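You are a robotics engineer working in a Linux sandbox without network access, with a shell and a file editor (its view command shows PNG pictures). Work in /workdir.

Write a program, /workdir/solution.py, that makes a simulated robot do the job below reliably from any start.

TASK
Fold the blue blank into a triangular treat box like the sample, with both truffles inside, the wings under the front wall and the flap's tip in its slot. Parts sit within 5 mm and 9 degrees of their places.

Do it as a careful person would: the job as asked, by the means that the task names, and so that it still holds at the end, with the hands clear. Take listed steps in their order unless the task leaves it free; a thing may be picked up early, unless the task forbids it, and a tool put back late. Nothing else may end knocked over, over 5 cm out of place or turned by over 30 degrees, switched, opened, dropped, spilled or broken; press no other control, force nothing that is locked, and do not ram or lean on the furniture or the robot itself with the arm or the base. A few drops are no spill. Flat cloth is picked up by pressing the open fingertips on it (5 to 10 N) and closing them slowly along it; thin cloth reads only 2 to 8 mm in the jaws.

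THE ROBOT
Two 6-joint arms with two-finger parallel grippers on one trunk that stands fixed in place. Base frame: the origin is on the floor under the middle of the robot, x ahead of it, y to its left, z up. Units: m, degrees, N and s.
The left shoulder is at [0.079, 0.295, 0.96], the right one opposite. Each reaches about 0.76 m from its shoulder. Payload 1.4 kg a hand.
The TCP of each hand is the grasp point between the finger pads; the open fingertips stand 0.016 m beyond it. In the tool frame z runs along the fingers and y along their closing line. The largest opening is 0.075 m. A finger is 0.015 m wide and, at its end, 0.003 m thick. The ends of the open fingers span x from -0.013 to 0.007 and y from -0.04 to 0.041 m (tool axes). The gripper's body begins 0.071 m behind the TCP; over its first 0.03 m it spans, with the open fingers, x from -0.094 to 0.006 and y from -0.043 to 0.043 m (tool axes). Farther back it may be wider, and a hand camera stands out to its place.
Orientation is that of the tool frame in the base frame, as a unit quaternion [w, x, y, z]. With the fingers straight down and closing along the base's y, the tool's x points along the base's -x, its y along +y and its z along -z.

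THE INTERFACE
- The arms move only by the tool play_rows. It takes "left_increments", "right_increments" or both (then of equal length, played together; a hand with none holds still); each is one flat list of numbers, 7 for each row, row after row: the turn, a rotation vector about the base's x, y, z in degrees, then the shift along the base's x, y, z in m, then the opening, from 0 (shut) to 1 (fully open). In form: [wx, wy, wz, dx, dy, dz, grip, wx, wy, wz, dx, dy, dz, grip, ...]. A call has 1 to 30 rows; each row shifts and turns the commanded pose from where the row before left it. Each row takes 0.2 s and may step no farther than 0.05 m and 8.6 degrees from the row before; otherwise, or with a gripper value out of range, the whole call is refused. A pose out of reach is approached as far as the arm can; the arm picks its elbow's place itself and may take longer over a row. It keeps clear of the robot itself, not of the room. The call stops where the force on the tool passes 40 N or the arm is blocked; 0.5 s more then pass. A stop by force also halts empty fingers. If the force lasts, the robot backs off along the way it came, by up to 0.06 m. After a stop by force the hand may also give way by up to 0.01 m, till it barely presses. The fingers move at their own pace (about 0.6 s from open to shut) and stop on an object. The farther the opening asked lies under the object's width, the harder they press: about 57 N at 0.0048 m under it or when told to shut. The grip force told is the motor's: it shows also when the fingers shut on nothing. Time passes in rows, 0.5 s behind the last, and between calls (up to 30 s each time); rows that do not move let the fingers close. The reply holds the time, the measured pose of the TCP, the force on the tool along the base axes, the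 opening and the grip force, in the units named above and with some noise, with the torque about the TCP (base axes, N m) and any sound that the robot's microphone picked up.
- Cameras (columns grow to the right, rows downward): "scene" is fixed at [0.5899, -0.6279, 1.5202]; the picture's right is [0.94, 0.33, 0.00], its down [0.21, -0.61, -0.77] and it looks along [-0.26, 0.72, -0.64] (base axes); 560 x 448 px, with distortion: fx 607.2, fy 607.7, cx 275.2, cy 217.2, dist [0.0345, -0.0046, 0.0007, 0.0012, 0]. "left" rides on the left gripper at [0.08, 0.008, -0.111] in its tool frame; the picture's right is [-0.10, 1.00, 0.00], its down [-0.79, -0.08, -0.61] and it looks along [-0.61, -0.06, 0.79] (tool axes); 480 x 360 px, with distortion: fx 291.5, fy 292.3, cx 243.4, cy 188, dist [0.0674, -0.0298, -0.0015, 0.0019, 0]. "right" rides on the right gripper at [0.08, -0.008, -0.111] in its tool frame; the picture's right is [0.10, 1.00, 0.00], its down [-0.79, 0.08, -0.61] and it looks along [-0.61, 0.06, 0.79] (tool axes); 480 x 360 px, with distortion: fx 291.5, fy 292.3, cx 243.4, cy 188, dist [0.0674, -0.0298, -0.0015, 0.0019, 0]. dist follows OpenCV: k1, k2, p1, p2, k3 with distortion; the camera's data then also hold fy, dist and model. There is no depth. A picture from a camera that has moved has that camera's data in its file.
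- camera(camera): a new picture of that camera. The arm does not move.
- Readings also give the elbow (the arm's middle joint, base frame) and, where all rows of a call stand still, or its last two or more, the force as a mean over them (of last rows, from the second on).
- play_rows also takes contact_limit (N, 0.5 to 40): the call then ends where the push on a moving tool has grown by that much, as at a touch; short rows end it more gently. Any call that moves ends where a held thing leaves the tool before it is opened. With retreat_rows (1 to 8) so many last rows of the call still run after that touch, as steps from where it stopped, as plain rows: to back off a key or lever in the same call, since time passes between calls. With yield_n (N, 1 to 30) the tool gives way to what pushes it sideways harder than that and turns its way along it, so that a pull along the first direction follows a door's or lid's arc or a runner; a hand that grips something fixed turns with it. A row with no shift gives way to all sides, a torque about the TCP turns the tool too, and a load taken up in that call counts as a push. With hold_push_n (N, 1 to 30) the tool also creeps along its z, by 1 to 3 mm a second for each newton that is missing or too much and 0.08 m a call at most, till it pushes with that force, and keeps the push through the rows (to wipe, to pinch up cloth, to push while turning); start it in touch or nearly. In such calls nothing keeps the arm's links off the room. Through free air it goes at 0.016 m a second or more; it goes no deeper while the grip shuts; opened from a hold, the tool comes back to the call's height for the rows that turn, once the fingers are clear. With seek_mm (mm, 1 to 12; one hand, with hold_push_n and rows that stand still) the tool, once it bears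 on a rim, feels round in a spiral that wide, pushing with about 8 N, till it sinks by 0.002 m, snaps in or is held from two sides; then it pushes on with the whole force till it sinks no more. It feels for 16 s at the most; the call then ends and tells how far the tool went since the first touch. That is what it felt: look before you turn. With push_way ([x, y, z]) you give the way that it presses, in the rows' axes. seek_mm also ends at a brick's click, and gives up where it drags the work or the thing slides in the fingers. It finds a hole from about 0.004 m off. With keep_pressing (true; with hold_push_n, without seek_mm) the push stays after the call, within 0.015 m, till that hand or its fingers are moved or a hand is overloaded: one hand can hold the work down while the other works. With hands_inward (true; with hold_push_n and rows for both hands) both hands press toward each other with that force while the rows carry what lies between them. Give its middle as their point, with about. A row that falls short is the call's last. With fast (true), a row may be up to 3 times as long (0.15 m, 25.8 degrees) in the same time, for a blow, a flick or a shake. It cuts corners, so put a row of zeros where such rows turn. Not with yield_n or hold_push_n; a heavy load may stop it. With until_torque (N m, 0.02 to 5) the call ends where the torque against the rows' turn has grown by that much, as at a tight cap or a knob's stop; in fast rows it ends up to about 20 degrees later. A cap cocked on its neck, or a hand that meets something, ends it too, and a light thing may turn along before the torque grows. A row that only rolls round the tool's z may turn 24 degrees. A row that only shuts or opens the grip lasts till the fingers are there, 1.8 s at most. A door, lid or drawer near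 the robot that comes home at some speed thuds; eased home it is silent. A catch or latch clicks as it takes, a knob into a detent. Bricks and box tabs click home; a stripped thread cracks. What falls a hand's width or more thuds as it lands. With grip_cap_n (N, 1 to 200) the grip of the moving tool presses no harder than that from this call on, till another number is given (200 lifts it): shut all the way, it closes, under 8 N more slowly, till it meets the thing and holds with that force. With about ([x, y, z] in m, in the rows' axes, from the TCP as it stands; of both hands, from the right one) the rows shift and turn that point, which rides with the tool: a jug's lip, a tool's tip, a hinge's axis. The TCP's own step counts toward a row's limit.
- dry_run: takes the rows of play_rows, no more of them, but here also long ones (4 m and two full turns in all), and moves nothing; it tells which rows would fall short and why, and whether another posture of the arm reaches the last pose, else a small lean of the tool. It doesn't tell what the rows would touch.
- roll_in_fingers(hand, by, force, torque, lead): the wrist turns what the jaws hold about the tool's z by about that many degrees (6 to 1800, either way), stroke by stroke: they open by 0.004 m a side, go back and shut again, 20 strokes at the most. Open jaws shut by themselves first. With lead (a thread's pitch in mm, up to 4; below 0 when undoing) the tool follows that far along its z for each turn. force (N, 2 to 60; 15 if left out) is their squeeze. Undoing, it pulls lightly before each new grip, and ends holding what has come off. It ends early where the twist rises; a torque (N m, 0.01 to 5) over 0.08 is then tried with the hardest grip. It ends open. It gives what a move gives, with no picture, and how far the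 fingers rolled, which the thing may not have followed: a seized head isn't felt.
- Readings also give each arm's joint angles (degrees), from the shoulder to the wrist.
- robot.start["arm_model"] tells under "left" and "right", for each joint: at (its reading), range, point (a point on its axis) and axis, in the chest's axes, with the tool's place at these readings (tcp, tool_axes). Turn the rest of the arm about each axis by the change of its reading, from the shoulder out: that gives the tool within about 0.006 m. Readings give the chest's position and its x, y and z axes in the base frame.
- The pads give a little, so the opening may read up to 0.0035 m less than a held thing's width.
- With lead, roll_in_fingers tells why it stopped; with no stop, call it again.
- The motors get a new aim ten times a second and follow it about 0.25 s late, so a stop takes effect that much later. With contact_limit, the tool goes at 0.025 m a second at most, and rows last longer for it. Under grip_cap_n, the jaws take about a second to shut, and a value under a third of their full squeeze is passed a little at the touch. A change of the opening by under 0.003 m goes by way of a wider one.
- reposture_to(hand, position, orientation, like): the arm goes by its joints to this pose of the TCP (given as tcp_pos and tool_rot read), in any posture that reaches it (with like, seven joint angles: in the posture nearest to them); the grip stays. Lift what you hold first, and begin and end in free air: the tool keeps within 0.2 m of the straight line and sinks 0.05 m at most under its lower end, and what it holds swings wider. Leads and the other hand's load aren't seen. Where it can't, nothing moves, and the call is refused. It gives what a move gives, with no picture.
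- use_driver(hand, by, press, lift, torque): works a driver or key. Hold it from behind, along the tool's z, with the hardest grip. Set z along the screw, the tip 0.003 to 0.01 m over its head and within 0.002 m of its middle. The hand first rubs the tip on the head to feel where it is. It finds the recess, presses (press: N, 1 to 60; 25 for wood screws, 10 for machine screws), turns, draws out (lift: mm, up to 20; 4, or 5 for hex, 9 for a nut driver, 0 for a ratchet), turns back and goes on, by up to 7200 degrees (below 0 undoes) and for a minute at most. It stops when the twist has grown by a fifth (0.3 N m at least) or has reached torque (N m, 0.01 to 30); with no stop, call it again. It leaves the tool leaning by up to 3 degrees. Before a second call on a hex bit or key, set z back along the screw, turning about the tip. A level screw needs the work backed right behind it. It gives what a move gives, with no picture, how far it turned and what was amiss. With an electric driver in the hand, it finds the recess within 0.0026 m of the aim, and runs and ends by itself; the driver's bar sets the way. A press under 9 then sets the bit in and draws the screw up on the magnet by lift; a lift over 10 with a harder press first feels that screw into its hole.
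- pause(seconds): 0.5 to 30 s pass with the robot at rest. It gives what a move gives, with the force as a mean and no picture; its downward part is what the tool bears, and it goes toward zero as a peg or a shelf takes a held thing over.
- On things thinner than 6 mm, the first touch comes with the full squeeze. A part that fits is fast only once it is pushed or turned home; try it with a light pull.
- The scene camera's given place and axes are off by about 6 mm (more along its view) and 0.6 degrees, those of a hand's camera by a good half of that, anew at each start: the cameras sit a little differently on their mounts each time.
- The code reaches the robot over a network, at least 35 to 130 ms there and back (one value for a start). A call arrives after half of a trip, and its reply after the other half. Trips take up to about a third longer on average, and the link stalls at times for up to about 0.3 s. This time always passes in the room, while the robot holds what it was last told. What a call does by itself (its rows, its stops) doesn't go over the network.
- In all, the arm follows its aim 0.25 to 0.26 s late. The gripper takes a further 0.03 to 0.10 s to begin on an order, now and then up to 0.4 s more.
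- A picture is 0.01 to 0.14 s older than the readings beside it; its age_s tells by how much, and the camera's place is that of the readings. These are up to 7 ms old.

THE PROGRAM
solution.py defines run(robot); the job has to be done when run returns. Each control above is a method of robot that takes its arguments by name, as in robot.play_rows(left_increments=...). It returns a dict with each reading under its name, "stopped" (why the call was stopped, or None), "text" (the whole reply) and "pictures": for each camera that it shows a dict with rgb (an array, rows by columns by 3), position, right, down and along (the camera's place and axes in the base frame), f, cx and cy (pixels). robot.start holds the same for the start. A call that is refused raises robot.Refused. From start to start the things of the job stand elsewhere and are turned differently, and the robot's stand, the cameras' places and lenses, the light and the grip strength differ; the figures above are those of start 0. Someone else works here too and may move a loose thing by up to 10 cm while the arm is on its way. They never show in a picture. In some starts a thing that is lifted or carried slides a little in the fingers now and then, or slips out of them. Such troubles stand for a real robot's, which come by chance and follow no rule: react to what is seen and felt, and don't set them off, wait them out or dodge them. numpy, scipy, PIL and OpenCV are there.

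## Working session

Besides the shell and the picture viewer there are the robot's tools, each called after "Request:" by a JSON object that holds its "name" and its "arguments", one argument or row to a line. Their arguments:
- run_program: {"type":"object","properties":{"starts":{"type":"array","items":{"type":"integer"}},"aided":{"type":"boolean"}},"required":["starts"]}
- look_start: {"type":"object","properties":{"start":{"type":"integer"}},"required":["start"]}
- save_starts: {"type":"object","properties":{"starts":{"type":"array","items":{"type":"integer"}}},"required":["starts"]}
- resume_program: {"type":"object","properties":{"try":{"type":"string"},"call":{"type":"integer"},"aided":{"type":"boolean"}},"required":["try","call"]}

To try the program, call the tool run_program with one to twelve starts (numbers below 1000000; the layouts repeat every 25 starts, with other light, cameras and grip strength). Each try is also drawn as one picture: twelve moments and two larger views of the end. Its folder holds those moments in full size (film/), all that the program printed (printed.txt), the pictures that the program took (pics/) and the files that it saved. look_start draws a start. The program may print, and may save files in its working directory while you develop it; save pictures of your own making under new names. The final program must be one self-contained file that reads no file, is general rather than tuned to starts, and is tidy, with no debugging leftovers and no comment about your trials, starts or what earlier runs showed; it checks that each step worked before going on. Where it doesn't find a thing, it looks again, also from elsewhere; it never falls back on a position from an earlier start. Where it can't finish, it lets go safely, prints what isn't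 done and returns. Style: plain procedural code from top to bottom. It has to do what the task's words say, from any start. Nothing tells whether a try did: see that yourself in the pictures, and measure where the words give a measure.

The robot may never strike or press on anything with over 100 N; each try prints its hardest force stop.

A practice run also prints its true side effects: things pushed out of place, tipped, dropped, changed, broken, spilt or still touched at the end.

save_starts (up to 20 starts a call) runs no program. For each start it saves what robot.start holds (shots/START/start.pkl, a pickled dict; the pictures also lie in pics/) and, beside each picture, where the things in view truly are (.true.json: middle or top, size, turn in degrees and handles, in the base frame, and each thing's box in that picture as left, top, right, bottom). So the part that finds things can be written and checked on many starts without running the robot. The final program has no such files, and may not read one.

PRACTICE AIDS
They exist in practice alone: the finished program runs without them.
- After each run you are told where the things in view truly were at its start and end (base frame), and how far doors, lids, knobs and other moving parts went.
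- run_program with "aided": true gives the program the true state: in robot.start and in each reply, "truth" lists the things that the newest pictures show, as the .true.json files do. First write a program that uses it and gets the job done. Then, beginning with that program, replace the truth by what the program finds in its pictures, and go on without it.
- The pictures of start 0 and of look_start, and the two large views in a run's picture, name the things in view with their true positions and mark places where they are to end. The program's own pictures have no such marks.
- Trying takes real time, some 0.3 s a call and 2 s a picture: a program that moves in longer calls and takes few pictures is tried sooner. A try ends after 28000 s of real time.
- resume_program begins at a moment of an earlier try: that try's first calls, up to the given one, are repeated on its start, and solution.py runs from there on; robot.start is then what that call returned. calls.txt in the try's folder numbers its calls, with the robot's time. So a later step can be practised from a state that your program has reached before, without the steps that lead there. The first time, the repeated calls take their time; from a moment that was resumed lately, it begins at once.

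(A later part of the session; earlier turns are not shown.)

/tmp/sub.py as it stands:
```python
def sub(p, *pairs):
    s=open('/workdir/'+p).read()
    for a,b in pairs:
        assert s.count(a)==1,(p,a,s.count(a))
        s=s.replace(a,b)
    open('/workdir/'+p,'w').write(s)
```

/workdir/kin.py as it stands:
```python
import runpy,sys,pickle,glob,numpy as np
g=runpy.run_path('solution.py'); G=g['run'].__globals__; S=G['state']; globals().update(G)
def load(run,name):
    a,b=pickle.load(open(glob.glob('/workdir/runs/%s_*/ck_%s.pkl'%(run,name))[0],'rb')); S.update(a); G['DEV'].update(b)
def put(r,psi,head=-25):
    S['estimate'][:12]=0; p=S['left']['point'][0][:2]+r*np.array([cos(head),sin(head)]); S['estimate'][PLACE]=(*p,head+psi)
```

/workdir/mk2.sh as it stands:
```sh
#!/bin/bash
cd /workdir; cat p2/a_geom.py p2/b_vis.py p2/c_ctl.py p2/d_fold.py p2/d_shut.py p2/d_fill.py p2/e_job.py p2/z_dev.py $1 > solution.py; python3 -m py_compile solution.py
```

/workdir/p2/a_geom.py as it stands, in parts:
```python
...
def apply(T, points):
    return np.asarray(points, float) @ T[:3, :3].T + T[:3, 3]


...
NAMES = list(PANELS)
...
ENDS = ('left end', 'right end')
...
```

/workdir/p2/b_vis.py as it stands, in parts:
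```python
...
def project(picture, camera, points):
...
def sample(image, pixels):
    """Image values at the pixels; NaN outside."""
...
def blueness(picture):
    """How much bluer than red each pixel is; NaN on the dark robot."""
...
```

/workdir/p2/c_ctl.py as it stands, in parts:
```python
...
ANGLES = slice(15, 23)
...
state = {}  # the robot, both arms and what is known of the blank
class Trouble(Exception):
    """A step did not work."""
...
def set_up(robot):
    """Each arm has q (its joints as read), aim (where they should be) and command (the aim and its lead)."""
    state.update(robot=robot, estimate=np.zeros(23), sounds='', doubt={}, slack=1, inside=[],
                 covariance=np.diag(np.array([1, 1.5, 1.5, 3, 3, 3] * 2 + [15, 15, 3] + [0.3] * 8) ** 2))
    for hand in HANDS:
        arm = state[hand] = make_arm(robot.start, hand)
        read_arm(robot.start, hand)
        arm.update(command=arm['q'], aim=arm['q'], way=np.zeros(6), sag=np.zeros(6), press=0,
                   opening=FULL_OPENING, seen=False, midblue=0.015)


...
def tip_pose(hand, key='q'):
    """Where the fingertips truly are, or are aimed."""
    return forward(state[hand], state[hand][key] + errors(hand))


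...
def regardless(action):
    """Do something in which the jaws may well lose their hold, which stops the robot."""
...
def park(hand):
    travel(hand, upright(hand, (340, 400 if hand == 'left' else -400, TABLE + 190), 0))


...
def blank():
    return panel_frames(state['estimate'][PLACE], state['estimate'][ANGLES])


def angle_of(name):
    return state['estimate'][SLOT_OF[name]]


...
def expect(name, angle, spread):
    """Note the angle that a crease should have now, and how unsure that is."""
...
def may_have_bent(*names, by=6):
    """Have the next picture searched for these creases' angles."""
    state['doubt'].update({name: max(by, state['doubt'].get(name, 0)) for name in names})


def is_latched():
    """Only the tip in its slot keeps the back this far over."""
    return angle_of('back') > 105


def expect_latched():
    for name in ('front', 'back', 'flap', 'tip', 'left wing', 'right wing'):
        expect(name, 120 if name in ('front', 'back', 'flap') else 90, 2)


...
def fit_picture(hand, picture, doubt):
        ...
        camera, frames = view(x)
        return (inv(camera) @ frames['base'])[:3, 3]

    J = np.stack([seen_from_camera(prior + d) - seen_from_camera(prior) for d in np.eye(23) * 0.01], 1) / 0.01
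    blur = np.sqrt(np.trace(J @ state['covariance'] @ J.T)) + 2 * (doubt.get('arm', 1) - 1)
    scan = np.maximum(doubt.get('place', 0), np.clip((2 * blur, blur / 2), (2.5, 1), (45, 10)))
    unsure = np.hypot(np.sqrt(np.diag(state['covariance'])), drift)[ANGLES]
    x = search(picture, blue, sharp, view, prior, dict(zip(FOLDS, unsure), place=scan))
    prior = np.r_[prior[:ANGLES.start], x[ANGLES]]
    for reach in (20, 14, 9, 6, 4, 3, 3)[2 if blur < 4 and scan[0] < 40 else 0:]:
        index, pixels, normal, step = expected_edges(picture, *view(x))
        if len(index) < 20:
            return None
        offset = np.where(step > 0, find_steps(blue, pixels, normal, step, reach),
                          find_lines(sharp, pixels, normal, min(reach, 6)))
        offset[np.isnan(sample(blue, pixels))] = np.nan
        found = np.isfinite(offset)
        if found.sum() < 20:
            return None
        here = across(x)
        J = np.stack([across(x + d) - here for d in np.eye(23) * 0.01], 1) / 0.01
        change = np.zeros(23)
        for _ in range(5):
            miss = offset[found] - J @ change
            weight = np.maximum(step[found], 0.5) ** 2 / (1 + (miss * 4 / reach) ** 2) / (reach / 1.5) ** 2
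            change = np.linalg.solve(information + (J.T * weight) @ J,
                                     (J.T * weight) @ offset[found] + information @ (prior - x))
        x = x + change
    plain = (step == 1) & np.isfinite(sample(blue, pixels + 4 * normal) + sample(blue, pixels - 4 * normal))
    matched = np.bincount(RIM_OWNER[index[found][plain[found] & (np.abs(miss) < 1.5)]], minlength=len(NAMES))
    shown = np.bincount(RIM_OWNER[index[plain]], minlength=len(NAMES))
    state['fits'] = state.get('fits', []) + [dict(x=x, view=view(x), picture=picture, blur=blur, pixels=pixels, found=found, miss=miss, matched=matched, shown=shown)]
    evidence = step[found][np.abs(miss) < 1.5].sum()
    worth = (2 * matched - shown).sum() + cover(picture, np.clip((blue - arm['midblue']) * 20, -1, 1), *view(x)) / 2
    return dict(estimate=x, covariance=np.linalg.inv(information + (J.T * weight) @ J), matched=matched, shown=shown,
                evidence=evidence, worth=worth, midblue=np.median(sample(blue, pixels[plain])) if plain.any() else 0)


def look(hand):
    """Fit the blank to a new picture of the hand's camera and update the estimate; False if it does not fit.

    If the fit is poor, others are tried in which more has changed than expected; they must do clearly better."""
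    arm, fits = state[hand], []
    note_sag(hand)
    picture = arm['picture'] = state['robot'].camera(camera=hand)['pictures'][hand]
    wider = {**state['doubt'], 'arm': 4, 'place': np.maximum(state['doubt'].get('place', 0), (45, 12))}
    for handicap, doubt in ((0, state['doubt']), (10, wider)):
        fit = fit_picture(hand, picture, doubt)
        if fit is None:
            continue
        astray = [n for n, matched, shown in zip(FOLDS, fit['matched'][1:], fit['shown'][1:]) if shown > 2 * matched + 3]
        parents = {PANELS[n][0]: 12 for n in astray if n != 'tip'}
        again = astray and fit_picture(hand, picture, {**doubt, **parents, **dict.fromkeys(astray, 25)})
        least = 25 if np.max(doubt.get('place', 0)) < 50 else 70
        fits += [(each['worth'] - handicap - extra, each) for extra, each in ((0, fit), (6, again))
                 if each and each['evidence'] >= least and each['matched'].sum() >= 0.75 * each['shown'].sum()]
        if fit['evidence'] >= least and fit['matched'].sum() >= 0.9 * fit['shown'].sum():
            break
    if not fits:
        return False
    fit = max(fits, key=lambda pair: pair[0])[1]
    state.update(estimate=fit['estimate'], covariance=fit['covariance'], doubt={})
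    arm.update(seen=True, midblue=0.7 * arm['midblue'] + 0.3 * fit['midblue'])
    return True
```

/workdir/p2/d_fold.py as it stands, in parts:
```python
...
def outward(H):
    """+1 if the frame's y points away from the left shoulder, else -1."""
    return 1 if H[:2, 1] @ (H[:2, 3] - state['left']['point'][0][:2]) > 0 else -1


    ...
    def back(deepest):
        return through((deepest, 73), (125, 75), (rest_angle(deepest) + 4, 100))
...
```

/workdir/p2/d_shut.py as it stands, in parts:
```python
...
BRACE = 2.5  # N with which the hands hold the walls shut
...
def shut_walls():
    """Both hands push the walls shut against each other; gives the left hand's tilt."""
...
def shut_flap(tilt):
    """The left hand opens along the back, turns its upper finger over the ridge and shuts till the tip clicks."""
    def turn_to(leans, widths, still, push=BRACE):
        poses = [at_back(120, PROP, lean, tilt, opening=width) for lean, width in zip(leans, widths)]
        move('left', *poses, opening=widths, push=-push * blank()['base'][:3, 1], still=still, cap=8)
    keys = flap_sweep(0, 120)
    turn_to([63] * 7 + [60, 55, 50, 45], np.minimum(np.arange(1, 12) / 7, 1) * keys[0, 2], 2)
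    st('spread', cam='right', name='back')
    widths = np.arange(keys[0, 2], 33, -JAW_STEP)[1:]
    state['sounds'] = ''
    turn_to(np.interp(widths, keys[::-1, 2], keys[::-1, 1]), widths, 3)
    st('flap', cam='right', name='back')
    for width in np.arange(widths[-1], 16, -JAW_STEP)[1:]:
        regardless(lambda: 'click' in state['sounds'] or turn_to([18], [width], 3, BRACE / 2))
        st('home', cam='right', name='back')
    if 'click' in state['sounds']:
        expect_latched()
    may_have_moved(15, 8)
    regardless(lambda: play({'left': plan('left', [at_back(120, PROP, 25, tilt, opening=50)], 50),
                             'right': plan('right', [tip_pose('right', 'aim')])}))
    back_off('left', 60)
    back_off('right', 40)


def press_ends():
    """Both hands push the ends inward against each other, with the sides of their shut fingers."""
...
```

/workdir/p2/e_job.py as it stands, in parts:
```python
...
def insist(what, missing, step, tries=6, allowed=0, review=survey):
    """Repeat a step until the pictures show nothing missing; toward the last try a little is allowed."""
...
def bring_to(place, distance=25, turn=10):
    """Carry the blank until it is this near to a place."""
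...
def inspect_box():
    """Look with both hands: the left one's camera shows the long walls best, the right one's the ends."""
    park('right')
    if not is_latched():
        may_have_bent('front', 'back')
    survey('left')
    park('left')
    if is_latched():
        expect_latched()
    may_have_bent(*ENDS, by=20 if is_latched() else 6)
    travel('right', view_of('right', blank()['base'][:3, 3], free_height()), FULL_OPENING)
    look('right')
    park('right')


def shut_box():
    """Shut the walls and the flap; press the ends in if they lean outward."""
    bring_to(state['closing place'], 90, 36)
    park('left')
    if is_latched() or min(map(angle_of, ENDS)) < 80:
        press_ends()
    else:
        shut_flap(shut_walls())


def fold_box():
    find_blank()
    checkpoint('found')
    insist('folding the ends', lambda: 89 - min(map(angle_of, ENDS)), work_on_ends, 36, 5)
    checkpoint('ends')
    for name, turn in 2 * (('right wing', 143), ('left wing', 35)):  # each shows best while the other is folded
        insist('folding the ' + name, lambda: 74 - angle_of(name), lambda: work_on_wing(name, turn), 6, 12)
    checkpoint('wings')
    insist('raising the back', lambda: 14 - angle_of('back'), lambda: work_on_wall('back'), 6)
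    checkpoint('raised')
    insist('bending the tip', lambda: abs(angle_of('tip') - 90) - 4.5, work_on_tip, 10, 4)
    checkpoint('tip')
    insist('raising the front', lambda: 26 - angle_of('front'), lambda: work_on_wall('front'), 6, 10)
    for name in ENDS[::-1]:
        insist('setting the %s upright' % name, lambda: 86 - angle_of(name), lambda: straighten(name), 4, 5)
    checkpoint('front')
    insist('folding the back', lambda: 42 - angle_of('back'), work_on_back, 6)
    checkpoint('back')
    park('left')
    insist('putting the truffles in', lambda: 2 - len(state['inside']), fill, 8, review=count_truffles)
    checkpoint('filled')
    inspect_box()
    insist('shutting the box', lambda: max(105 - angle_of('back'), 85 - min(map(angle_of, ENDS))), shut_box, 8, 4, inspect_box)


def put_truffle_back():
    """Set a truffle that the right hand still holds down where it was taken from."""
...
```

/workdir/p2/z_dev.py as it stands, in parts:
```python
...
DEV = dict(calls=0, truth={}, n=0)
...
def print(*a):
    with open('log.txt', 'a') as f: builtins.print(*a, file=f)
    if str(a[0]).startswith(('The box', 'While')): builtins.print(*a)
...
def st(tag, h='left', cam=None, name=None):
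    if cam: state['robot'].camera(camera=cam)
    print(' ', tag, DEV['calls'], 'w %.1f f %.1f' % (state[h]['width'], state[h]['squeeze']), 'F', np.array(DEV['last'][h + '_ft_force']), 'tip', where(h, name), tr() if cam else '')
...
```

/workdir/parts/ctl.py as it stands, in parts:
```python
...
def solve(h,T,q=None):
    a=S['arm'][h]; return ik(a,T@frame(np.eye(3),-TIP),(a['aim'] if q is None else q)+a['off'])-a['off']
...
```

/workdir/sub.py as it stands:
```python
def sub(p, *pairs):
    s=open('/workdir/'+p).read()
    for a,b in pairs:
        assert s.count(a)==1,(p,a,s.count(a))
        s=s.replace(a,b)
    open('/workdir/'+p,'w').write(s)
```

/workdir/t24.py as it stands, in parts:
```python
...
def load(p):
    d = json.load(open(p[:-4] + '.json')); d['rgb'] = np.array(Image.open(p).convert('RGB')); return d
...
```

View /workdir/a.png

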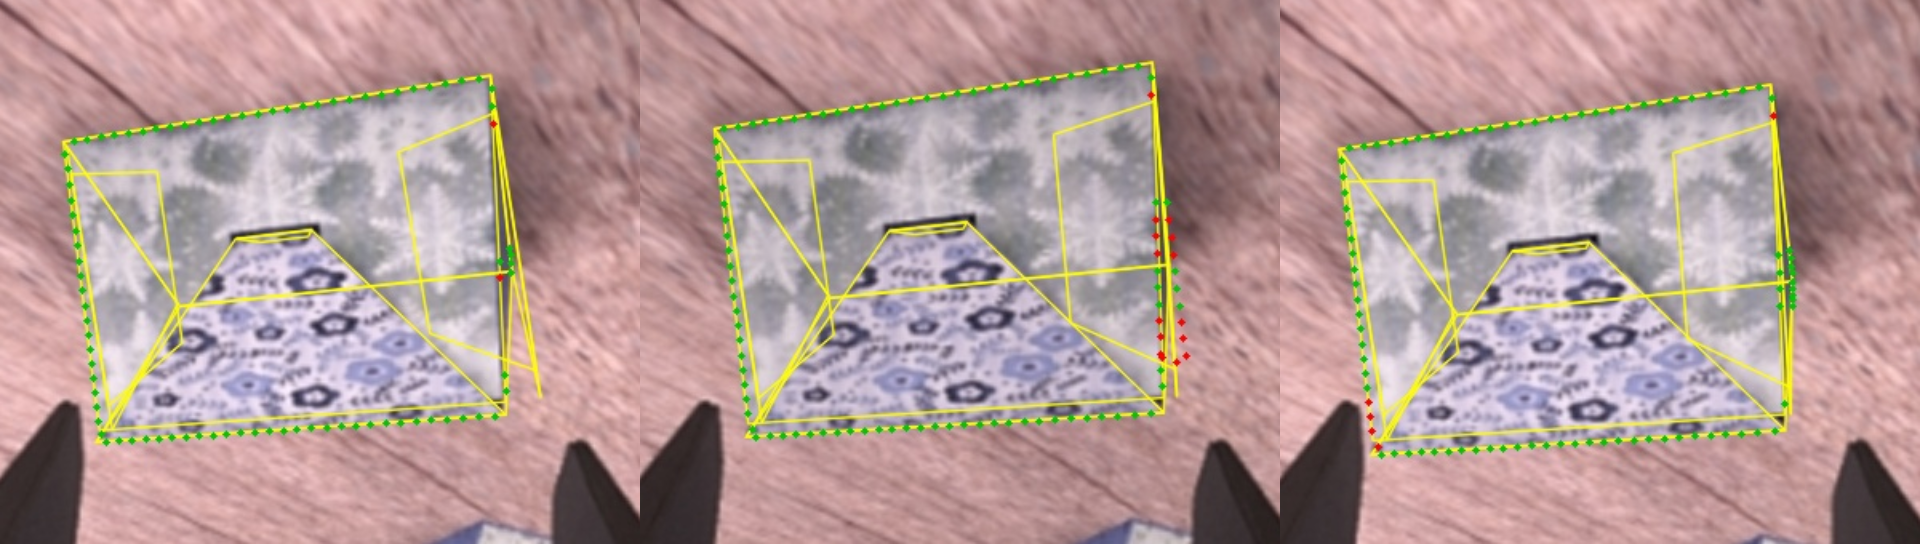

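```bash
cd /workdir && cat evalfit.py; echo ------; cat evalfit2.py; echo -----; cat cmp.py; ls runs/09[3568]*/look_*.pkl | wc -l
```

```text
# evalfit.py [wide] runs... : refit all saved looks; report angle errors
from kin import *
import gzip,time
args=sys.argv[1:]; wide=args[0]=='wide'; args=args[wide:]
E={n:[] for n in FOLDS}; bad=[]; n=0; t0=time.time()
for r in args:
  for f in sorted(glob.glob('runs/%s_*/look_*.pkl'%r)):
    hand,before,pic,truth=pickle.load(gzip.open(f)); S.clear(); S.update(before)
    if not truth: continue
    if wide: S['doubt']={**S['doubt'],**{k:10 for k in FOLDS if k!='tip'}}
    class R:
        def camera(s,camera): return {'pictures':pic}
    S['robot']=R(); ok=G['_look'](hand); fits=S.pop('fits',[]); n+=1
    if not ok: bad.append(f[5:8]+'/'+f[-7:-4]+' fail'); continue
    for k in FOLDS:
        if k in truth:
            e=angle_of(k)-truth[k]['now']; E[k].append(e)
            if abs(e)>(12 if k=='tip' or 'wing' in k else 5): bad.append('%s/%s %s%+.0f'%(f[5:8],f[-7:-4],short(k),e))
print(n,'looks %.1fs each'%((time.time()-t0)/n))
for k in FOLDS: print(k,'mean %.1f'%np.mean(E[k]),np.percentile(np.abs(E[k]),[50,90,98]),end=' | ')
print(); print(bad)
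------
# evalfit2.py dir mode every runs... : refit saved looks; mode plain | kick
import sys,glob,gzip,pickle,time,numpy as np,cv2,zlib
cv2.setNumThreads(1)
d,mode,every=sys.argv[1:4]
G={}; exec(compile(''.join(open('/workdir/%s/%s.py'%(d,n)).read()+'\n' for n in 'a_geom b_vis c_ctl d_fold d_shut d_fill e_job z_dev'.split()),'dev','exec'),G); S=G['state']; FOLDS=G['FOLDS']
files=sorted(f for r in sys.argv[4:] for f in glob.glob('runs/%s_*/look_*.pkl'%r))[::int(every)]
res={}; t0=time.time()
for f in files:
    hand,before,pic,truth=pickle.load(gzip.open(f)); S.clear(); S.update(before)
    if not truth or not S[hand]['seen']: continue
    S[hand].setdefault('midblue',0.015); S[hand].setdefault('sag',np.zeros(6)); S[hand].setdefault('force',0)
    rng=np.random.default_rng(zlib.crc32(f.encode())); kicked=None
    if mode=='kick':
        S['estimate']=S['estimate'].copy()
        if rng.random()<.5: S['estimate'][12:15]+=rng.normal(0,4,3)
        else:
            kicked=rng.choice(['front','back','left end','right end','left wing','right wing']); k=G['SLOT_OF'][kicked]
            S['estimate'][k]+=rng.uniform(10,25)*(rng.choice([-1,1]) if S['estimate'][k]>25 else 1)
    class R:
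        def camera(s,camera): return {'pictures':pic}
    S['robot']=R(); ok=G['_look'](hand); fits=S.pop('fits',[]); fit=[x for x in fits if x['x'] is S['estimate']]
    res[f]=dict(ok=ok,n=len(fits),kicked=kicked,err={k:G['angle_of'](k)-truth[k]['now'] for k in FOLDS if k in truth},m=(fit[0]['matched'].sum(),fit[0]['shown'].sum()) if fit else None,place=S['estimate'][12:15].copy())
pickle.dump(res,open('ev_%s_%s.pkl'%(d,mode),'wb'))
print(d,mode,len(res),'looks %.2fs each'%((time.time()-t0)/len(res)),'fits %.2f'%np.mean([r['n'] for r in res.values()]),'fail',sum(not r['ok'] for r in res.values()),'share<.9:',sum(r['m'][0]<.9*r['m'][1] for r in res.values() if r['m']),
  ' '.join('%s:%d'%(G['short'](k),sum(abs(r['err'].get(k,0))>(9 if k=='tip' or 'wing' in k else 5) for r in res.values() if r['ok'])) for k in FOLDS))
-----
import pickle,sys,collections,numpy as np
A,B=(pickle.load(open('ev_%s_%s.pkl'%(d,sys.argv[3]),'rb')) for d in sys.argv[1:3])
def bad(r): return {k:round(e) for k,e in r['err'].items() if abs(e)>(9 if k=='tip' or 'wing' in k else 5)} if r['ok'] else 'fail'
w=[f for f in A if f in B and len(bad(B[f]))>len(bad(A[f]))]; b=[f for f in A if f in B and len(bad(B[f]))<len(bad(A[f]))]
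print('better',len(b),'worse',len(w))
for f in w: print(f[5:-4],B[f]['kicked'],bad(A[f]),A[f]['m'],bad(B[f]),B[f]['m'])
for R in (A,B):
    c=collections.Counter(); n=collections.Counter()
    for r in R.values(): n[r['kicked']]+=1; c[r['kicked']]+= bool(r['kicked'] in bad(r) if r['kicked'] and r['ok'] else (not r['ok'] or r['m'][0]<.9*r['m'][1]))
    print({str(k):'%d/%d'%(c[k],n[k]) for k in n})
3373
```

```bash
cd /workdir && rm -rf p2b p2_bak17 && cp -r p2 p2_bak17 && cp -r p2 p2b && python3 - <<'EOF'
from sub import sub
sub('p2b/c_ctl.py',
('''    prior = np.r_[prior[:ANGLES.start], x[ANGLES]]
''','''    prior = np.r_[prior[:ANGLES.start], x[ANGLES]]
    anchor = information + np.diag(np.arange(23) >= ANGLES.start) / 5 ** 2  # the angles stay near the scan's
'''),
('''            change = np.linalg.solve(information + (J.T * weight) @ J,
                                     (J.T * weight) @ offset[found] + information @ (prior - x))
''','''            change = np.linalg.solve(anchor + (J.T * weight) @ J, (J.T * weight) @ offset[found] + anchor @ (prior - x))
'''),
('''    worth = (2 * matched''','''    big = np.array(NAMES) != 'tip'
    share = 1 - (shown - matched)[big].sum() / max(1, shown[big].sum())
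    worth = (2 * matched'''),
('''matched=matched, shown=shown,
                evidence=evidence, worth=worth, midblue''','''matched=matched, shown=shown,
                evidence=evidence, share=share, worth=worth, midblue'''),
('''each['matched'].sum() >= 0.75 * each['shown'].sum()]''','''each['share'] >= 0.75]'''),
('''fit['matched'].sum() >= 0.9 * fit['shown'].sum():''','''fit['share'] >= 0.9:'''))
EOF
export OMP_NUM_THREADS=1 OPENBLAS_NUM_THREADS=1; (timeout 560 python3 evalfit2.py p2 plain 1 098 > o1.txt 2>&1 &); timeout 560 python3 evalfit2.py p2b plain 1 098 > o2.txt 2>&1; sleep 15; cat o1.txt o2.txt; python3 cmp.py p2 p2b plain
```

```text
p2 plain 887 looks 0.28s each fits 1.07 fail 5 share<.9: 22 front:1 back:0 flap:2 tip:15 Rend:0 Lend:12 Rwing:5 Lwing:0
p2b plain 887 looks 0.29s each fits 1.08 fail 5 share<.9: 24 front:1 back:0 flap:2 tip:19 Rend:2 Lend:12 Rwing:5 Lwing:0
better 3 worse 9
098_start140/look_544 None {'front': -19, 'left end': -18} (np.int64(55), np.int64(64)) {'front': -18, 'right end': -5, 'left end': -16} (np.int64(52), np.int64(62))
098_start140/look_597 None {} (np.int64(9), np.int64(9)) fail None
098_start142/look_465 None {} (np.int64(95), np.int64(106)) {'right wing': 9} (np.int64(95), np.int64(106))
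098_start142/look_502 None {'tip': 14} (np.int64(143), np.int64(143)) {'flap': -6, 'tip': 14} (np.int64(145), np.int64(145))
098_start143/look_362 None {} (np.int64(54), np.int64(57)) {'tip': -11} (np.int64(53), np.int64(58))
098_start145/look_194 None {} (np.int64(105), np.int64(107)) {'left end': 11} (np.int64(93), np.int64(117))
098_start145/look_398 None {} (np.int64(68), np.int64(69)) {'tip': -9} (np.int64(65), np.int64(72))
098_start145/look_399 None {} (np.int64(68), np.int64(69)) {'tip': -9} (np.int64(65), np.int64(72))
098_start146/look_122 None {} (np.int64(144), np.int64(144)) {'right end': 24} (np.int64(120), np.int64(144))
{'None': '27/887'}
{'None': '29/887'}
```

```bash
cd /workdir && python3 - <<'EOF'
from sub import sub
sub('p2b/c_ctl.py',
('''    anchor = information + np.diag(np.arange(23) >= ANGLES.start) / 5 ** 2  # the angles stay near the scan's
''',''),
('''            change = np.linalg.solve(anchor + (J.T * weight) @ J, (J.T * weight) @ offset[found] + anchor @ (prior - x))
''','''            change = np.linalg.solve(information + (J.T * weight) @ J,
                                     (J.T * weight) @ offset[found] + information @ (prior - x))
'''))
EOF
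cat > t27.py <<'EOF'
import sys,glob,gzip,pickle,copy,numpy as np,cv2
cv2.setNumThreads(1)
G={}; exec(compile(''.join(open('/workdir/%s/%s.py'%(sys.argv[1],n)).read()+'\n' for n in 'a_geom b_vis c_ctl d_fold d_shut d_fill e_job z_dev'.split()),'dev','exec'),G); S=G['state']
for run in sorted(glob.glob('runs/08[7-9]_*')+glob.glob('runs/09[0-8]_*')):
  for f in sorted(glob.glob(run+'/look_*.pkl'))[-14:]:
    hand,before,pic,truth=pickle.load(gzip.open(f))
    if hand!='right' or before['estimate'][16]<105 or before['doubt'].get('left end',0)<15 or 'left end' not in truth or 'right end' not in truth: continue
    out=[]
    for by in (20,10,6):
        S.clear(); S.update(copy.deepcopy(before)); S['doubt'].update({'left end':by,'right end':by})
        class R:
            def camera(s,camera): return {'pictures':pic}
        S['robot']=R(); ok=G['_look'](hand); out.append('%s %3.0f %3.0f'%(' ' if ok else 'F',*S['estimate'][19:21]))
    print(f[5:-4].replace('start','').replace('look_',''),'true %3.0f %3.0f prior %3.0f %3.0f |'%(truth['right end']['now'],truth['left end']['now'],*before['estimate'][19:21]),' |'.join(out))
EOF
export OMP_NUM_THREADS=1 OPENBLAS_NUM_THREADS=1; (timeout 560 python3 evalfit2.py p2b plain 1 098 > o2.txt 2>&1 &); python3 t27.py p2b; sleep 150; cat o2.txt; python3 cmp.py p2 p2b plain
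```

```text
091_102/033 true  72  74 prior  73  74 |    74  74 |   74  74 |   74  75
091_102/055 true  88  85 prior  93  84 |    93  85 |   93  85 |   93  85
092_102/101 true  93  93 prior  93  93 |    93  90 |   93  90 |   93  90
093_110/514 true  92  92 prior  93  91 |    90  90 |   90  90 |   90  90
093_111/569 true  90  94 prior  90  94 |    87  92 |   87  92 |   87  93
093_112/614 true  92  93 prior  92  94 |    90  93 |   90  93 |   90  93
093_113/624 true  78  94 prior  83  91 |    80  90 |   80  90 |   80  90
093_113/637 true  78  94 prior  81  92 |    79  93 |   79  93 |   79  93
093_113/666 true  78  94 prior  96  84 |    79  90 |   79  90 |   96  90
093_113/679 true  78  94 prior  81  91 |    79  93 |   79  90 |   79  90
093_114/515 true  92  92 prior  92  93 |    90  90 |   90  93 |   90  93
093_115/505 true  90  94 prior  90  94 | F  90  94 |F  90  94 |   90  93
093_127/531 true  91  93 prior  92  94 |    90  91 |   90  91 |   90  92
093_132/460 true  92  92 prior  92  92 |    87  90 |   93  90 |   93  93
094_113/550 true  75  94 prior  89  94 |    76  93 |   76  93 |   76  93
094_113/573 true  75  94 prior  77  72 |    76  90 |   76  90 |   76  90
094_113/602 true  88  94 prior  93  92 |    93  93 |   93  93 |   93  93
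095_116/483 true  93  92 prior  93  92 |    93  93 |   93  93 |   93  93
095_117/502 true  93  93 prior  94  93 |    93  93 |   93  93 |   93  93
095_118/526 true  93  92 prior  92  89 |    93  90 |   93  90 |   93  90
095_119/542 true  92  91 prior  92  93 |    93  93 |   93  93 |   93  93
095_120/604 true  93  94 prior  93  94 |    93  91 |   93  91 |   93  92
095_121/551 true  92  94 prior  92  94 |    93  93 |   93  93 |   93  93
095_122/621 true  94  93 prior  95  93 |    96  93 |   96  93 |   96  93
095_123/593 true  92  94 prior  92  94 |    93  93 |   93  93 |   93  93
095_124/525 true  93  94 prior  94  95 | F  94  95 |F  94  95 |F  94  95
095_125/512 true  92  91 prior  92  90 |    93  89 |   93  89 |   93  90
096_126/522 true  93  94 prior  94  94 |    93  93 |   93  93 |   93  93
096_128/536 true  91  93 prior  91  93 | F  91  93 |   90  93 |   90  93
096_129/555 true  92  95 prior  92  95 |    93  96 |   93  96 |   93  96
096_130/522 true  92  92 prior  92  92 |    93  93 |   93  93 |   93  93
096_131/504 true  92  93 prior  92  94 |    93  91 |   93  90 |   93  93
096_133/488 true  93  94 prior  94  95 |    93  96 |   93  96 |   93  96
096_134/586 true  92  92 prior  92  92 |    93  93 |   93  93 |   93  93
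096_135/543 true  92  93 prior  93  93 |    93  93 |   93  93 |   93  93
096_136/500 true  90  92 prior  90  93 |    78  91 |   90  91 |   90  91
096_136/528 true  90  93 prior  93  74 |    93  91 |F  93  74 |F  93  74
096_137/668 true  94  94 prior  94  95 |    93  96 |   93  96 |   93  96
098_138/556 true  91  92 prior  92  92 |    93  93 |   93  93 |   93  93
098_139/487 true  92  95 prior  92  95 |    93  96 |   93  96 |   93  96
098_140/547 true  92  91 prior  87  73 | F  87  73 |F  87  73 |F  87  73
098_140/551 true  92  91 prior  87  73 |    91  81 |   90  78 |   90  72
098_140/574 true  92  91 prior  93  74 | F  93  74 |F  93  74 |F  93  74
098_140/578 true  92  91 prior  93  74 |    90  81 |   90  78 |   90  75
098_140/597 true  92  91 prior  93  74 |    93  89 |   93  87 |F  93  74
098_141/502 true  93  93 prior  93  94 |    93  93 |   93  93 |   93  93
098_142/569 true  93  95 prior  93  94 |    93  93 |   93  93 |   93  93
098_143/541 true  93  92 prior  93  92 |    93  93 |   93  93 |   93  93
098_144/494 true  92  94 prior  92  95 |    93  95 |   93  96 |   93  96
098_145/602 true  92  93 prior  92  94 |    93  93 |   93  93 |   93  93
098_146/638 true  91  94 prior  91  94 |    90  92 |   90  92 |   90  92
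098_147/482 true  92  93 prior  93  94 |    93  93 |   93  93 |   93  93
better 3 worse 9
098_start140/look_544 None {'front': -19, 'left end': -18} (np.int64(55), np.int64(64)) {'front': -18, 'right end': -5, 'left end': -16} (np.int64(52), np.int64(62))
098_start140/look_597 None {} (np.int64(9), np.int64(9)) fail None
098_start142/look_465 None {} (np.int64(95), np.int64(106)) {'right wing': 9} (np.int64(95), np.int64(106))
098_start142/look_502 None {'tip': 14} (np.int64(143), np.int64(143)) {'flap': -6, 'tip': 14} (np.int64(145), np.int64(145))
098_start143/look_362 None {} (np.int64(54), np.int64(57)) {'tip': -11} (np.int64(53), np.int64(58))
098_start145/look_194 None {} (np.int64(105), np.int64(107)) {'left end': 11} (np.int64(93), np.int64(117))
098_start145/look_398 None {} (np.int64(68), np.int64(69)) {'tip': -9} (np.int64(65), np.int64(72))
098_start145/look_399 None {} (np.int64(68), np.int64(69)) {'tip': -9} (np.int64(65), np.int64(72))
098_start146/look_122 None {} (np.int64(144), np.int64(144)) {'right end': 24} (np.int64(120), np.int64(144))
{'None': '27/887'}
{'None': '29/887'}
```

```bash
cd /workdir && cat o2.txt; python3 cmp.py p2 p2b plain; python3 - <<'EOF'
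import cv2, numpy as np, gzip, pickle
def rgb(f): 
    h,b,p,t=pickle.load(gzip.open('runs/098_start%s.pkl'%f)); return p[h]['rgb'][...,::-1]
ims=[cv2.resize(rgb(n)[20:260,100:420],None,fx=1.5,fy=1.5,interpolation=cv2.INTER_CUBIC) for n in ('142/look_502','142/look_505','142/look_566','142/look_569','144/look_494','143/look_541')]
cv2.imwrite('a.png',np.vstack([np.hstack(ims[:3]),np.hstack(ims[3:])]))
EOF
```

```text
p2b plain 887 looks 0.28s each fits 1.06 fail 4 share<.9: 23 front:1 back:0 flap:2 tip:15 Rend:0 Lend:12 Rwing:5 Lwing:0
better 1 worse 0
{'None': '27/887'}
{'None': '27/887'}
```

View /workdir/a.png

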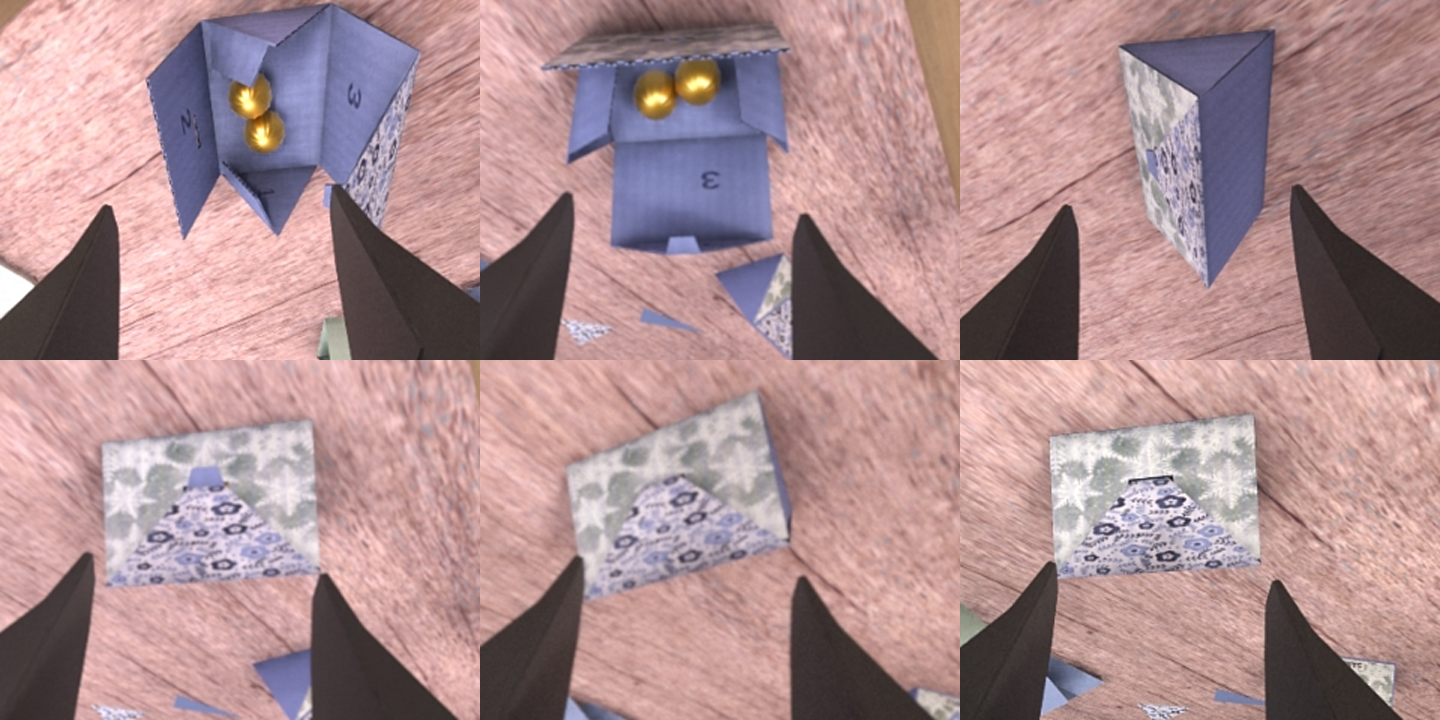

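```bash
cd /workdir && cat > t28.py <<'EOF'
import sys,glob,gzip,pickle,copy,numpy as np,cv2
cv2.setNumThreads(1)
G={}; exec(compile(''.join(open('/workdir/p2b/%s.py'%n).read()+'\n' for n in 'a_geom b_vis c_ctl d_fold d_shut d_fill e_job z_dev'.split()),'dev','exec'),G); S=G['state']
globals().update({k:G[k] for k in 'sample blueness project apply blank tip_pose'.split()})
for run in sorted(glob.glob('runs/09[3568]_*')):
    f=sorted(glob.glob(run+'/look_*.pkl'))[-1]
    hand,before,pic,truth=pickle.load(gzip.open(f))
    S.clear(); S.update(copy.deepcopy(before)); S['doubt'].update({'left end':10,'right end':10})
    class R:
        def camera(s,camera): return {'pictures':pic}
    S['robot']=R(); ok=G['_look'](hand)
    picture, camera = S['right']['picture'], tip_pose('right') @ S['right']['mount']
    spots = [[(x + dx, y, 0) for dx in (-3, 0, 3) for y in (155, 157)] for x in (-16, 0, 16)]
    l, m, r = sample(blueness(picture), project(picture, camera, apply(blank()['flap'], spots))).mean(1)
    print(run[-3:], hand[0], int(ok), '%.3f' % (m - (l + r) / 2), 'flap %.1f' % truth['flap']['now'], end=' | ')
EOF
python3 t28.py
```

```text
110 r 1 -0.008 flap 120.8 | 111 r 1 -0.009 flap 120.8 | 112 r 1 -0.005 flap 120.6 | 113 r 1 -0.005 flap 120.3 | 114 r 1 -0.007 flap 117.7 | 115 r 0 -0.001 flap 118.0 | 127 r 1 -0.009 flap 117.6 | 132 r 1 -0.010 flap 117.2 | 116 r 1 -0.007 flap 117.5 | 117 r 1 -0.008 flap 120.8 | 118 r 1 -0.007 flap 120.8 | 119 r 1 -0.008 flap 120.8 | 120 r 1 -0.006 flap 117.7 | 121 r 1 -0.007 flap 120.7 | 122 r 1 -0.007 flap 120.8 | 123 r 1 -0.008 flap 120.8 | 124 r 0 -0.009 flap 117.4 | 125 r 1 -0.007 flap 117.2 | 126 r 1 -0.008 flap 120.8 | 128 r 1 -0.009 flap 120.8 | 129 r 1 -0.009 flap 120.8 | 130 r 1 -0.009 flap 120.8 | 131 r 1 -0.010 flap 120.4 |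 133 r 1 -0.009 flap 120.4 | 134 r 1 -0.011 flap 117.9 | 135 r 1 -0.009 flap 120.8 | 136 r 0 -0.002 flap 120.8 | 137 r 1 -0.007 flap 120.8 | 138 r 1 -0.006 flap 120.7 | 139 r 1 -0.008 flap 120.8 | 140 r 1 -0.008 flap 120.2 | 141 r 1 -0.008 flap 120.8 | 142 r 1 0.097 flap 120.8 | 143 r 1 -0.009 flap 120.8 | 144 r 1 -0.007 flap 117.5 | 145 r 1 -0.006 flap 120.4 | 146 r 1 -0.009 flap 120.8 | 147 r 1 -0.009 flap 120.2 | 
```

```bash
cd /workdir && cp p2b/c_ctl.py p2/c_ctl.py && python3 - <<'EOF'
from sub import sub
sub('p2/c_ctl.py',
('''max(1, shown[big].sum())''','''(shown[big].sum() + 8)'''),
('''sounds='', doubt={}, slack=1, inside=[],''','''sounds='', doubt={}, slack=1, inside=[], presses=0,'''))
sub('p2/d_shut.py',
('''    """The left hand opens along the back, turns its upper finger over the ridge and shuts till the tip clicks."""
''','''    """The left hand opens along the back, turns its upper finger over the ridge and shuts till the tip has clicked home.

    It stops as soon as the jaws feel resistance: a tip that has missed its slot would be bent."""
'''),
('''        regardless(lambda: 'click' in state['sounds'] or turn_to([18], [width], 3, BRACE / 2))
        st('home', cam='right', name='back')
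''','''        clicked = 'click' in state['sounds']
        if state['left']['squeeze'] > 3:
            break
        regardless(lambda: turn_to([18], [width], 3, BRACE / 2))
        st('home', cam='right', name='back')
        if clicked:
            break
'''))
sub('p2/e_job.py',
('''    if is_latched():
        expect_latched()
    may_have_bent(*ENDS, by=20 if is_latched() else 6)
''','''    may_have_bent(*ENDS)
    if is_latched():
        expect_latched()
        for name in ENDS:
            expect(name, 92, 10)
'''),
('''    look('right')
    park('right')


def shut_box():
    """Shut the walls and the flap; press the ends in if they lean outward."""
    bring_to(state['closing place'], 90, 36)
    park('left')
    if is_latched() or min(map(angle_of, ENDS)) < 80:
        press_ends()
    else:
        shut_flap(shut_walls())
''','''    look('right')
    state['tip outside'] = is_latched() and tip_shows()
    park('right')


def tip_shows():
    """Whether the right hand's picture shows the blue tip lying on the patterned front."""
    picture, camera = state['right']['picture'], tip_pose('right') @ state['right']['mount']
    spots = [[(x + aside, y, 0) for aside in (-3, 0, 3) for y in (155, 157)] for x in (-16, 0, 16)]
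    left, middle, right = sample(blueness(picture), project(picture, camera, apply(blank()['flap'], spots))).mean(1)
    return middle - (left + right) / 2 > 0.04


def shut_box():
    """Shut the walls and the flap; first press the ends in if they lean outward, as they must stop the back."""
    bring_to(state['closing place'], 90, 36)
    park('left')
    if is_latched() or min(map(angle_of, ENDS)) < 87 - 3 * state['presses']:
        state['presses'] += 1
        press_ends()
    else:
        state['presses'] = 0
        shut_flap(shut_walls())
'''),
('''shut_box, 8, 4, inspect_box)
''','''shut_box, 8, 4, inspect_box)
    if state['tip outside']:
        raise Trouble('the flap has caught with its tip outside the slot')
'''))
EOF
cat > e43.py <<'EOF'
RESUME = ('098_start142', 'filled')
def fold_box():
    state['presses'] = 0
    inspect_box()
    insist('shutting the box', lambda: max(105 - angle_of('back'), 85 - min(map(angle_of, ENDS))), shut_box, 8, 4, inspect_box)
    print('The box tip outside', state['tip outside'])
EOF
./mk2.sh e43.py; grep -n "CHECKPOINT filled" runs/098_start142/log.txt
```

```text
162:CHECKPOINT filled 452
```

Request:
{"name": "resume_program", "arguments": {
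  "try": "098_start142",
  "call": 452,
  "aided": true
}}

```text
start 142: the program ran to its end; ended at 901 s after 79 calls; force stops 0; side effects: none; picture: runs/099_start142/film.png
truly, at the start (base frame, m): blue box blank middle [0.421, 0.11, 0.751], turned 6.0 degrees; gold truffle middle [0.416, -0.143, 0.764], turned -86.0 degrees; gold truffle middle [0.423, -0.214, 0.764], turned -85.0 degrees; blue box blank left wing middle [0.342, 0.076, 0.751], turned to 0.0 degrees (shut 90.0, open 0.0); blue box blank left end middle [0.352, 0.104, 0.751], turned to 0.0 degrees (shut 90.0, open 0.0); blue box blank front middle [0.428, 0.042, 0.751], turned to 0.0 degrees (shut 120.0, open 0.0); blue box blank back middle [0.414, 0.181, 0.751], turned to 0.0 degrees (shut 120.0, open 0.0); blue box blank flap middle [0.408, 0.234, 0.751], turned to 0.0 degrees (shut 120.0, open 0.0); blue box blank right end middle [0.49, 0.118, 0.751], turned to 0.0 degrees (shut 90.0, open 0.0); blue box blank right wing middle [0.506, 0.093, 0.751], turned to 0.0 degrees (shut 90.0, open 0.0); blue box blank tip middle [0.405, 0.265, 0.751], turned to 0.0 degrees (shut 90.0, open 0.0); ruler middle [0.42, -0.58, 0.751], turned -10.0 degrees; finished sample box middle [0.474, 0.365, 0.782], turned -92.0 degrees; truffle dish middle [0.42, -0.185, 0.754], turned -85.0 degrees; base of the mint box middle [0.673, 0.093, 0.774], turned to -0.0 degrees (shut 0.0, open 19.0); right side of the mint box middle [0.677, 0.058, 0.766], turned to 0.0 degrees (shut 0.0, open 19.0)
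truly, at the end (base frame, m): blue box blank middle [0.415, 0.114, 0.751], turned -29.0 degrees; finished sample box middle [0.474, 0.365, 0.782], turned -92.0 degrees; ruler middle [0.42, -0.58, 0.751], turned -10.0 degrees; truffle dish middle [0.42, -0.185, 0.754], turned -85.0 degrees; blue box blank left end middle [0.372, 0.137, 0.77], turned to 94.5 degrees (shut 90.0, open 0.0); blue box blank back middle [0.423, 0.128, 0.782], turned to 120.4 degrees (shut 120.0, open 0.0); long blue card offcut middle [0.611, 0.371, 0.75], its own corners [[0.585, 0.423, 0.75], [0.61, 0.332, 0.75], [0.636, 0.356, 0.75], [0.636, 0.356, 0.75]], 100% lying open; blue box blank flap middle [0.41, 0.105, 0.798], turned to 120.8 degrees (shut 120.0, open 0.0); blue box blank front middle [0.406, 0.098, 0.78], turned to 120.5 degrees (shut 120.0, open 0.0); blue box blank right end middle [0.458, 0.091, 0.77], turned to 93.0 degrees (shut 90.0, open 0.0); kitchen scale tare button middle [0.604, -0.615, 0.769], slid to -0.0 (shut 0.0, open 0.002); kitchen scale middle [0.69, -0.56, 0.759], turned -90.0 degrees
truly, parts that move: blue box blank left wing turns from 90 (shut) to 0 (open) degrees: 0 at the start, -3.1 to 153 on the way, 87.5 at the end; blue box blank left end turns from 90 (shut) to 0 (open) degrees: 0 at the start, 0 to 166.1 on the way, 94.5 at the end; blue box blank front turns from 120 (shut) to 0 (open) degrees: 0 at the start, 0 to 120.5 on the way, 120.5 at the end; blue box blank back turns from 120 (shut) to 0 (open) degrees: 0 at the start, 0 to 120.6 on the way, 120.4 at the end; blue box blank flap turns from 120 (shut) to 0 (open) degrees: 0 at the start, -8.6 to 120.9 on the way, 120.8 at the end; blue box blank right end turns from 90 (shut) to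 0 (open) degrees: 0 at the start, 0 to 166.5 on the way, 93 at the end; blue box blank right wing turns from 90 (shut) to 0 (open) degrees: 0 at the start, -4.9 to 152.2 on the way, 88.4 at the end; blue box blank tip turns from 90 (shut) to 0 (open) degrees: 0 at the start, 0 to 172 on the way, 94.6 at the end
The box tip outside False
The box is shut with both truffles inside.
```

```bash
cd /workdir && sed -i "s/state\['presses'\] = 0/state['presses'] = 3/" e43.py && ./mk2.sh e43.py
```

```text
(no output)
```

Request:
{"name": "resume_program", "arguments": {
  "try": "098_start142",
  "call": 452,
  "aided": true
}}

```text
start 142: the program ran to its end; ended at 909 s after 83 calls; force stops 0; side effects: none; picture: runs/100_start142/film.png
truly, at the start (base frame, m): blue box blank middle [0.421, 0.11, 0.751], turned 6.0 degrees; gold truffle middle [0.416, -0.143, 0.764], turned -86.0 degrees; gold truffle middle [0.423, -0.214, 0.764], turned -85.0 degrees; blue box blank left wing middle [0.342, 0.076, 0.751], turned to 0.0 degrees (shut 90.0, open 0.0); blue box blank left end middle [0.352, 0.104, 0.751], turned to 0.0 degrees (shut 90.0, open 0.0); blue box blank front middle [0.428, 0.042, 0.751], turned to 0.0 degrees (shut 120.0, open 0.0); blue box blank back middle [0.414, 0.181, 0.751], turned to 0.0 degrees (shut 120.0, open 0.0); blue box blank flap middle [0.408, 0.234, 0.751], turned to 0.0 degrees (shut 120.0, open 0.0); blue box blank right end middle [0.49, 0.118, 0.751], turned to 0.0 degrees (shut 90.0, open 0.0); blue box blank right wing middle [0.506, 0.093, 0.751], turned to 0.0 degrees (shut 90.0, open 0.0); blue box blank tip middle [0.405, 0.265, 0.751], turned to 0.0 degrees (shut 90.0, open 0.0); ruler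 middle [0.42, -0.58, 0.751], turned -10.0 degrees; finished sample box middle [0.474, 0.365, 0.782], turned -92.0 degrees; truffle dish middle [0.42, -0.185, 0.754], turned -85.0 degrees; base of the mint box middle [0.673, 0.093, 0.774], turned to -0.0 degrees (shut 0.0, open 19.0); right side of the mint box middle [0.677, 0.058, 0.766], turned to 0.0 degrees (shut 0.0, open 19.0)
truly, at the end (base frame, m): blue box blank middle [0.417, 0.11, 0.751], turned -28.0 degrees; finished sample box middle [0.474, 0.365, 0.782], turned -92.0 degrees; ruler middle [0.42, -0.58, 0.751], turned -10.0 degrees; truffle dish middle [0.42, -0.185, 0.754], turned -85.0 degrees; blue box blank left end middle [0.372, 0.135, 0.77], turned to 86.6 degrees (shut 90.0, open 0.0); blue box blank back middle [0.425, 0.125, 0.782], turned to 120.5 degrees (shut 120.0, open 0.0); blue box blank left wing middle [0.373, 0.115, 0.778], turned to 91.8 degrees (shut 90.0, open 0.0); long blue card offcut middle [0.611, 0.371, 0.75], its own corners [[0.585, 0.423, 0.75], [0.61, 0.332, 0.75], [0.636, 0.356, 0.75], [0.636, 0.356, 0.75]], 100% lying open; blue box blank flap middle [0.413, 0.102, 0.798], turned to 121.0 degrees (shut 120.0, open 0.0); blue box blank front middle [0.409, 0.095, 0.78], turned to 120.5 degrees (shut 120.0, open 0.0); kitchen scale tare button middle [0.604, -0.615, 0.769], slid to -0.0 (shut 0.0, open 0.002); blue box blank right wing middle [0.446, 0.076, 0.778], turned to 91.9 degrees (shut 90.0, open 0.0); blue box blank right end middle [0.463, 0.086, 0.77], turned to 86.2 degrees (shut 90.0, open 0.0); kitchen scale middle [0.69, -0.56, 0.759], turned -90.0 degrees
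truly, parts that move: blue box blank left wing turns from 90 (shut) to 0 (open) degrees: 0 at the start, 0 to 95.1 on the way, 91.8 at the end; blue box blank left end turns from 90 (shut) to 0 (open) degrees: 0 at the start, 0 to 87.1 on the way, 86.6 at the end; blue box blank front turns from 120 (shut) to 0 (open) degrees: 0 at the start, 0 to 120.8 on the way, 120.5 at the end; blue box blank back turns from 120 (shut) to 0 (open) degrees: 0 at the start, 0 to 124.7 on the way, 120.5 at the end; blue box blank flap turns from 120 (shut) to 0 (open) degrees: 0 at the start, -1.2 to 121.1 on the way, 121 at the end; blue box blank right end turns from 90 (shut) to 0 (open) degrees: 0 at the start, 0 to 86.2 on the way, 86.2 at the end; blue box blank right wing turns from 90 (shut) to 0 (open) degrees: 0 at the start, 0 to 95.2 on the way, 91.9 at the end; blue box blank tip turns from 90 (shut) to 0 (open) degrees: 0 at the start, 0 to 94.8 on the way, 94.7 at the end
The box tip outside False
The box is shut with both truffles inside.
```

```bash
cd /workdir && cut -c1-200 runs/100_start142/log.txt | sed -E 's/F \[[^]]*\]//; s/L \[[^]]*\] \[[^]]*\] R \[[^]]*\]//'
```

```text
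Ll 455 True 194/195 b4.2  j [ 3.1 -1.9  0.7] [404 116 -29] T 408 109 -29  ERR Rwing+10
Lr 458 True 160/163 b1.0  j [ 0.8 -0.4  0.5] [404 116 -29] T 408 109 -29  ERR Rwing+10
Lr 462 True 146/159 b1.8  j [0.6 0.2 0.1] [405 116 -29] T 408 109 -29  ERR Rwing+10
Ll 465 True 95/105 b1.7  j [-1.4  1.6 -0.5] [405 116 -29] T 408 109 -29  
  before 475 w 0.0 f 45.6  tip [83.7 -0.5 74.7] T 408 109 -29 
  pushed  477 w 75.0 f 0.1  tip [55.8  3.6 15.2] T 415 115 -29 t2 front=34 back=89 flap=2
  pushed  479 w 75.0 f 0.1  tip [43.6  5.6 24.8] T 419 120 -28 t3 front=44 back=105
  pushed  481 w 75.0 f 0.0  tip [15.9  6.9 40.4] T 425 126 -29 front=62 back=124 Lend=85
  pushed  483 w 75.0 f 0.0  tip [-6.5  6.6 37. ] T 423 123 -29 front=84
  pushed  485 w 75.0 f 0.1  tip [-20.4   6.5  33.4] T 419 117 -30 front=111 Rend=78 Rwing=89 Lwing=86
  spread 487 w 57.9 f 0.0  tip [-40.4  -0.8  64.4] T 418 114 -30 front=114 flap=15 Rwing=91 Lwing=88
  flap 489 w 33.3 f 0.0  tip [-36.4  -1.6  47. ] T 416 110 -31 front=118 back=122 flap=89 Rwing=93 Lwing=90
  home 491 w 30.3 f 0.6  tip [-32.9  -2.   42. ] T 416 109 -31 flap=114
   STOP 492 stopped in row 4 (left hand): the held thing left the tool; the comman 0.039 0.1
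   !! 492 heard: click
  home 494 w 35.7 f 12.0  tip [-28.2  -1.2  33.5] T 420 112 -29 front=121 back=120 flap=121 Rwing=95 Lwing=95
Ll 500 True 65/65 b1.8  j [-8.3 -4.  -1.3] [412 116 -27] T 418 109 -27  
Lr 503 True 11/11 b4.2  j [-2.7  0.6 -0.6] [414 115 -27] T 418 109 -27  ERR Lend+8
   holds {'left': (22, 0, -1), 'right': (22, 35, 1)}
Lr 507 True 14/16 b2.5  j [-0.9  1.1  2. ] [413 115 -27] T 418 109 -27  ERR Lend+8
  beside 513 w 0.0 f 0.1  tip [28.4 -1.4 33.6] T 418 109 -27 
Ll 515 True 28/28 b1.8  j [0.4 2.6 1. ] [415 113 -27] T 418 109 -27  
  beside 521 w 0.0 f 45.8  tip [16.2  0.4 33.2] T 418 109 -27 
  pressed [ 5.7  2.  29.5] 523 w 0.0 f 0.1  tip [ 6.  -0.9 33.1] T 417 110 -27 Rend=81
  pressed [ 4.2  0.9 26.3] 525 w 0.0 f 0.0  tip [ 3.1 -1.  32.8] T 417 110 -28 Rend=86 Lend=86 Rwing=92 Lwing=92
Ll 529 True 54/56 b1.9  j [ 1.1 -2.9 -0.9] [415 115 -28] T 417 110 -28  ERR Rend+7 Lend+5
Lr 532 True 5/6 b4.3  j [ 1.3 -0.5 -0.4] [415 115 -28] T 417 110 -28  ERR Lend+6
The box tip outside False
The box is shut with both truffles inside.
```

```bash
cd /workdir && cat >> e43.py <<'EOF'
_ws = wall_stages
def wall_stages():
    s = _ws()
    if not DEV.get('once'): DEV['once'] = 1; s[-1, 0] = 108; s[-2, 0] = 92
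    return s
EOF
./mk2.sh e43.py
```

```text
(no output)
```

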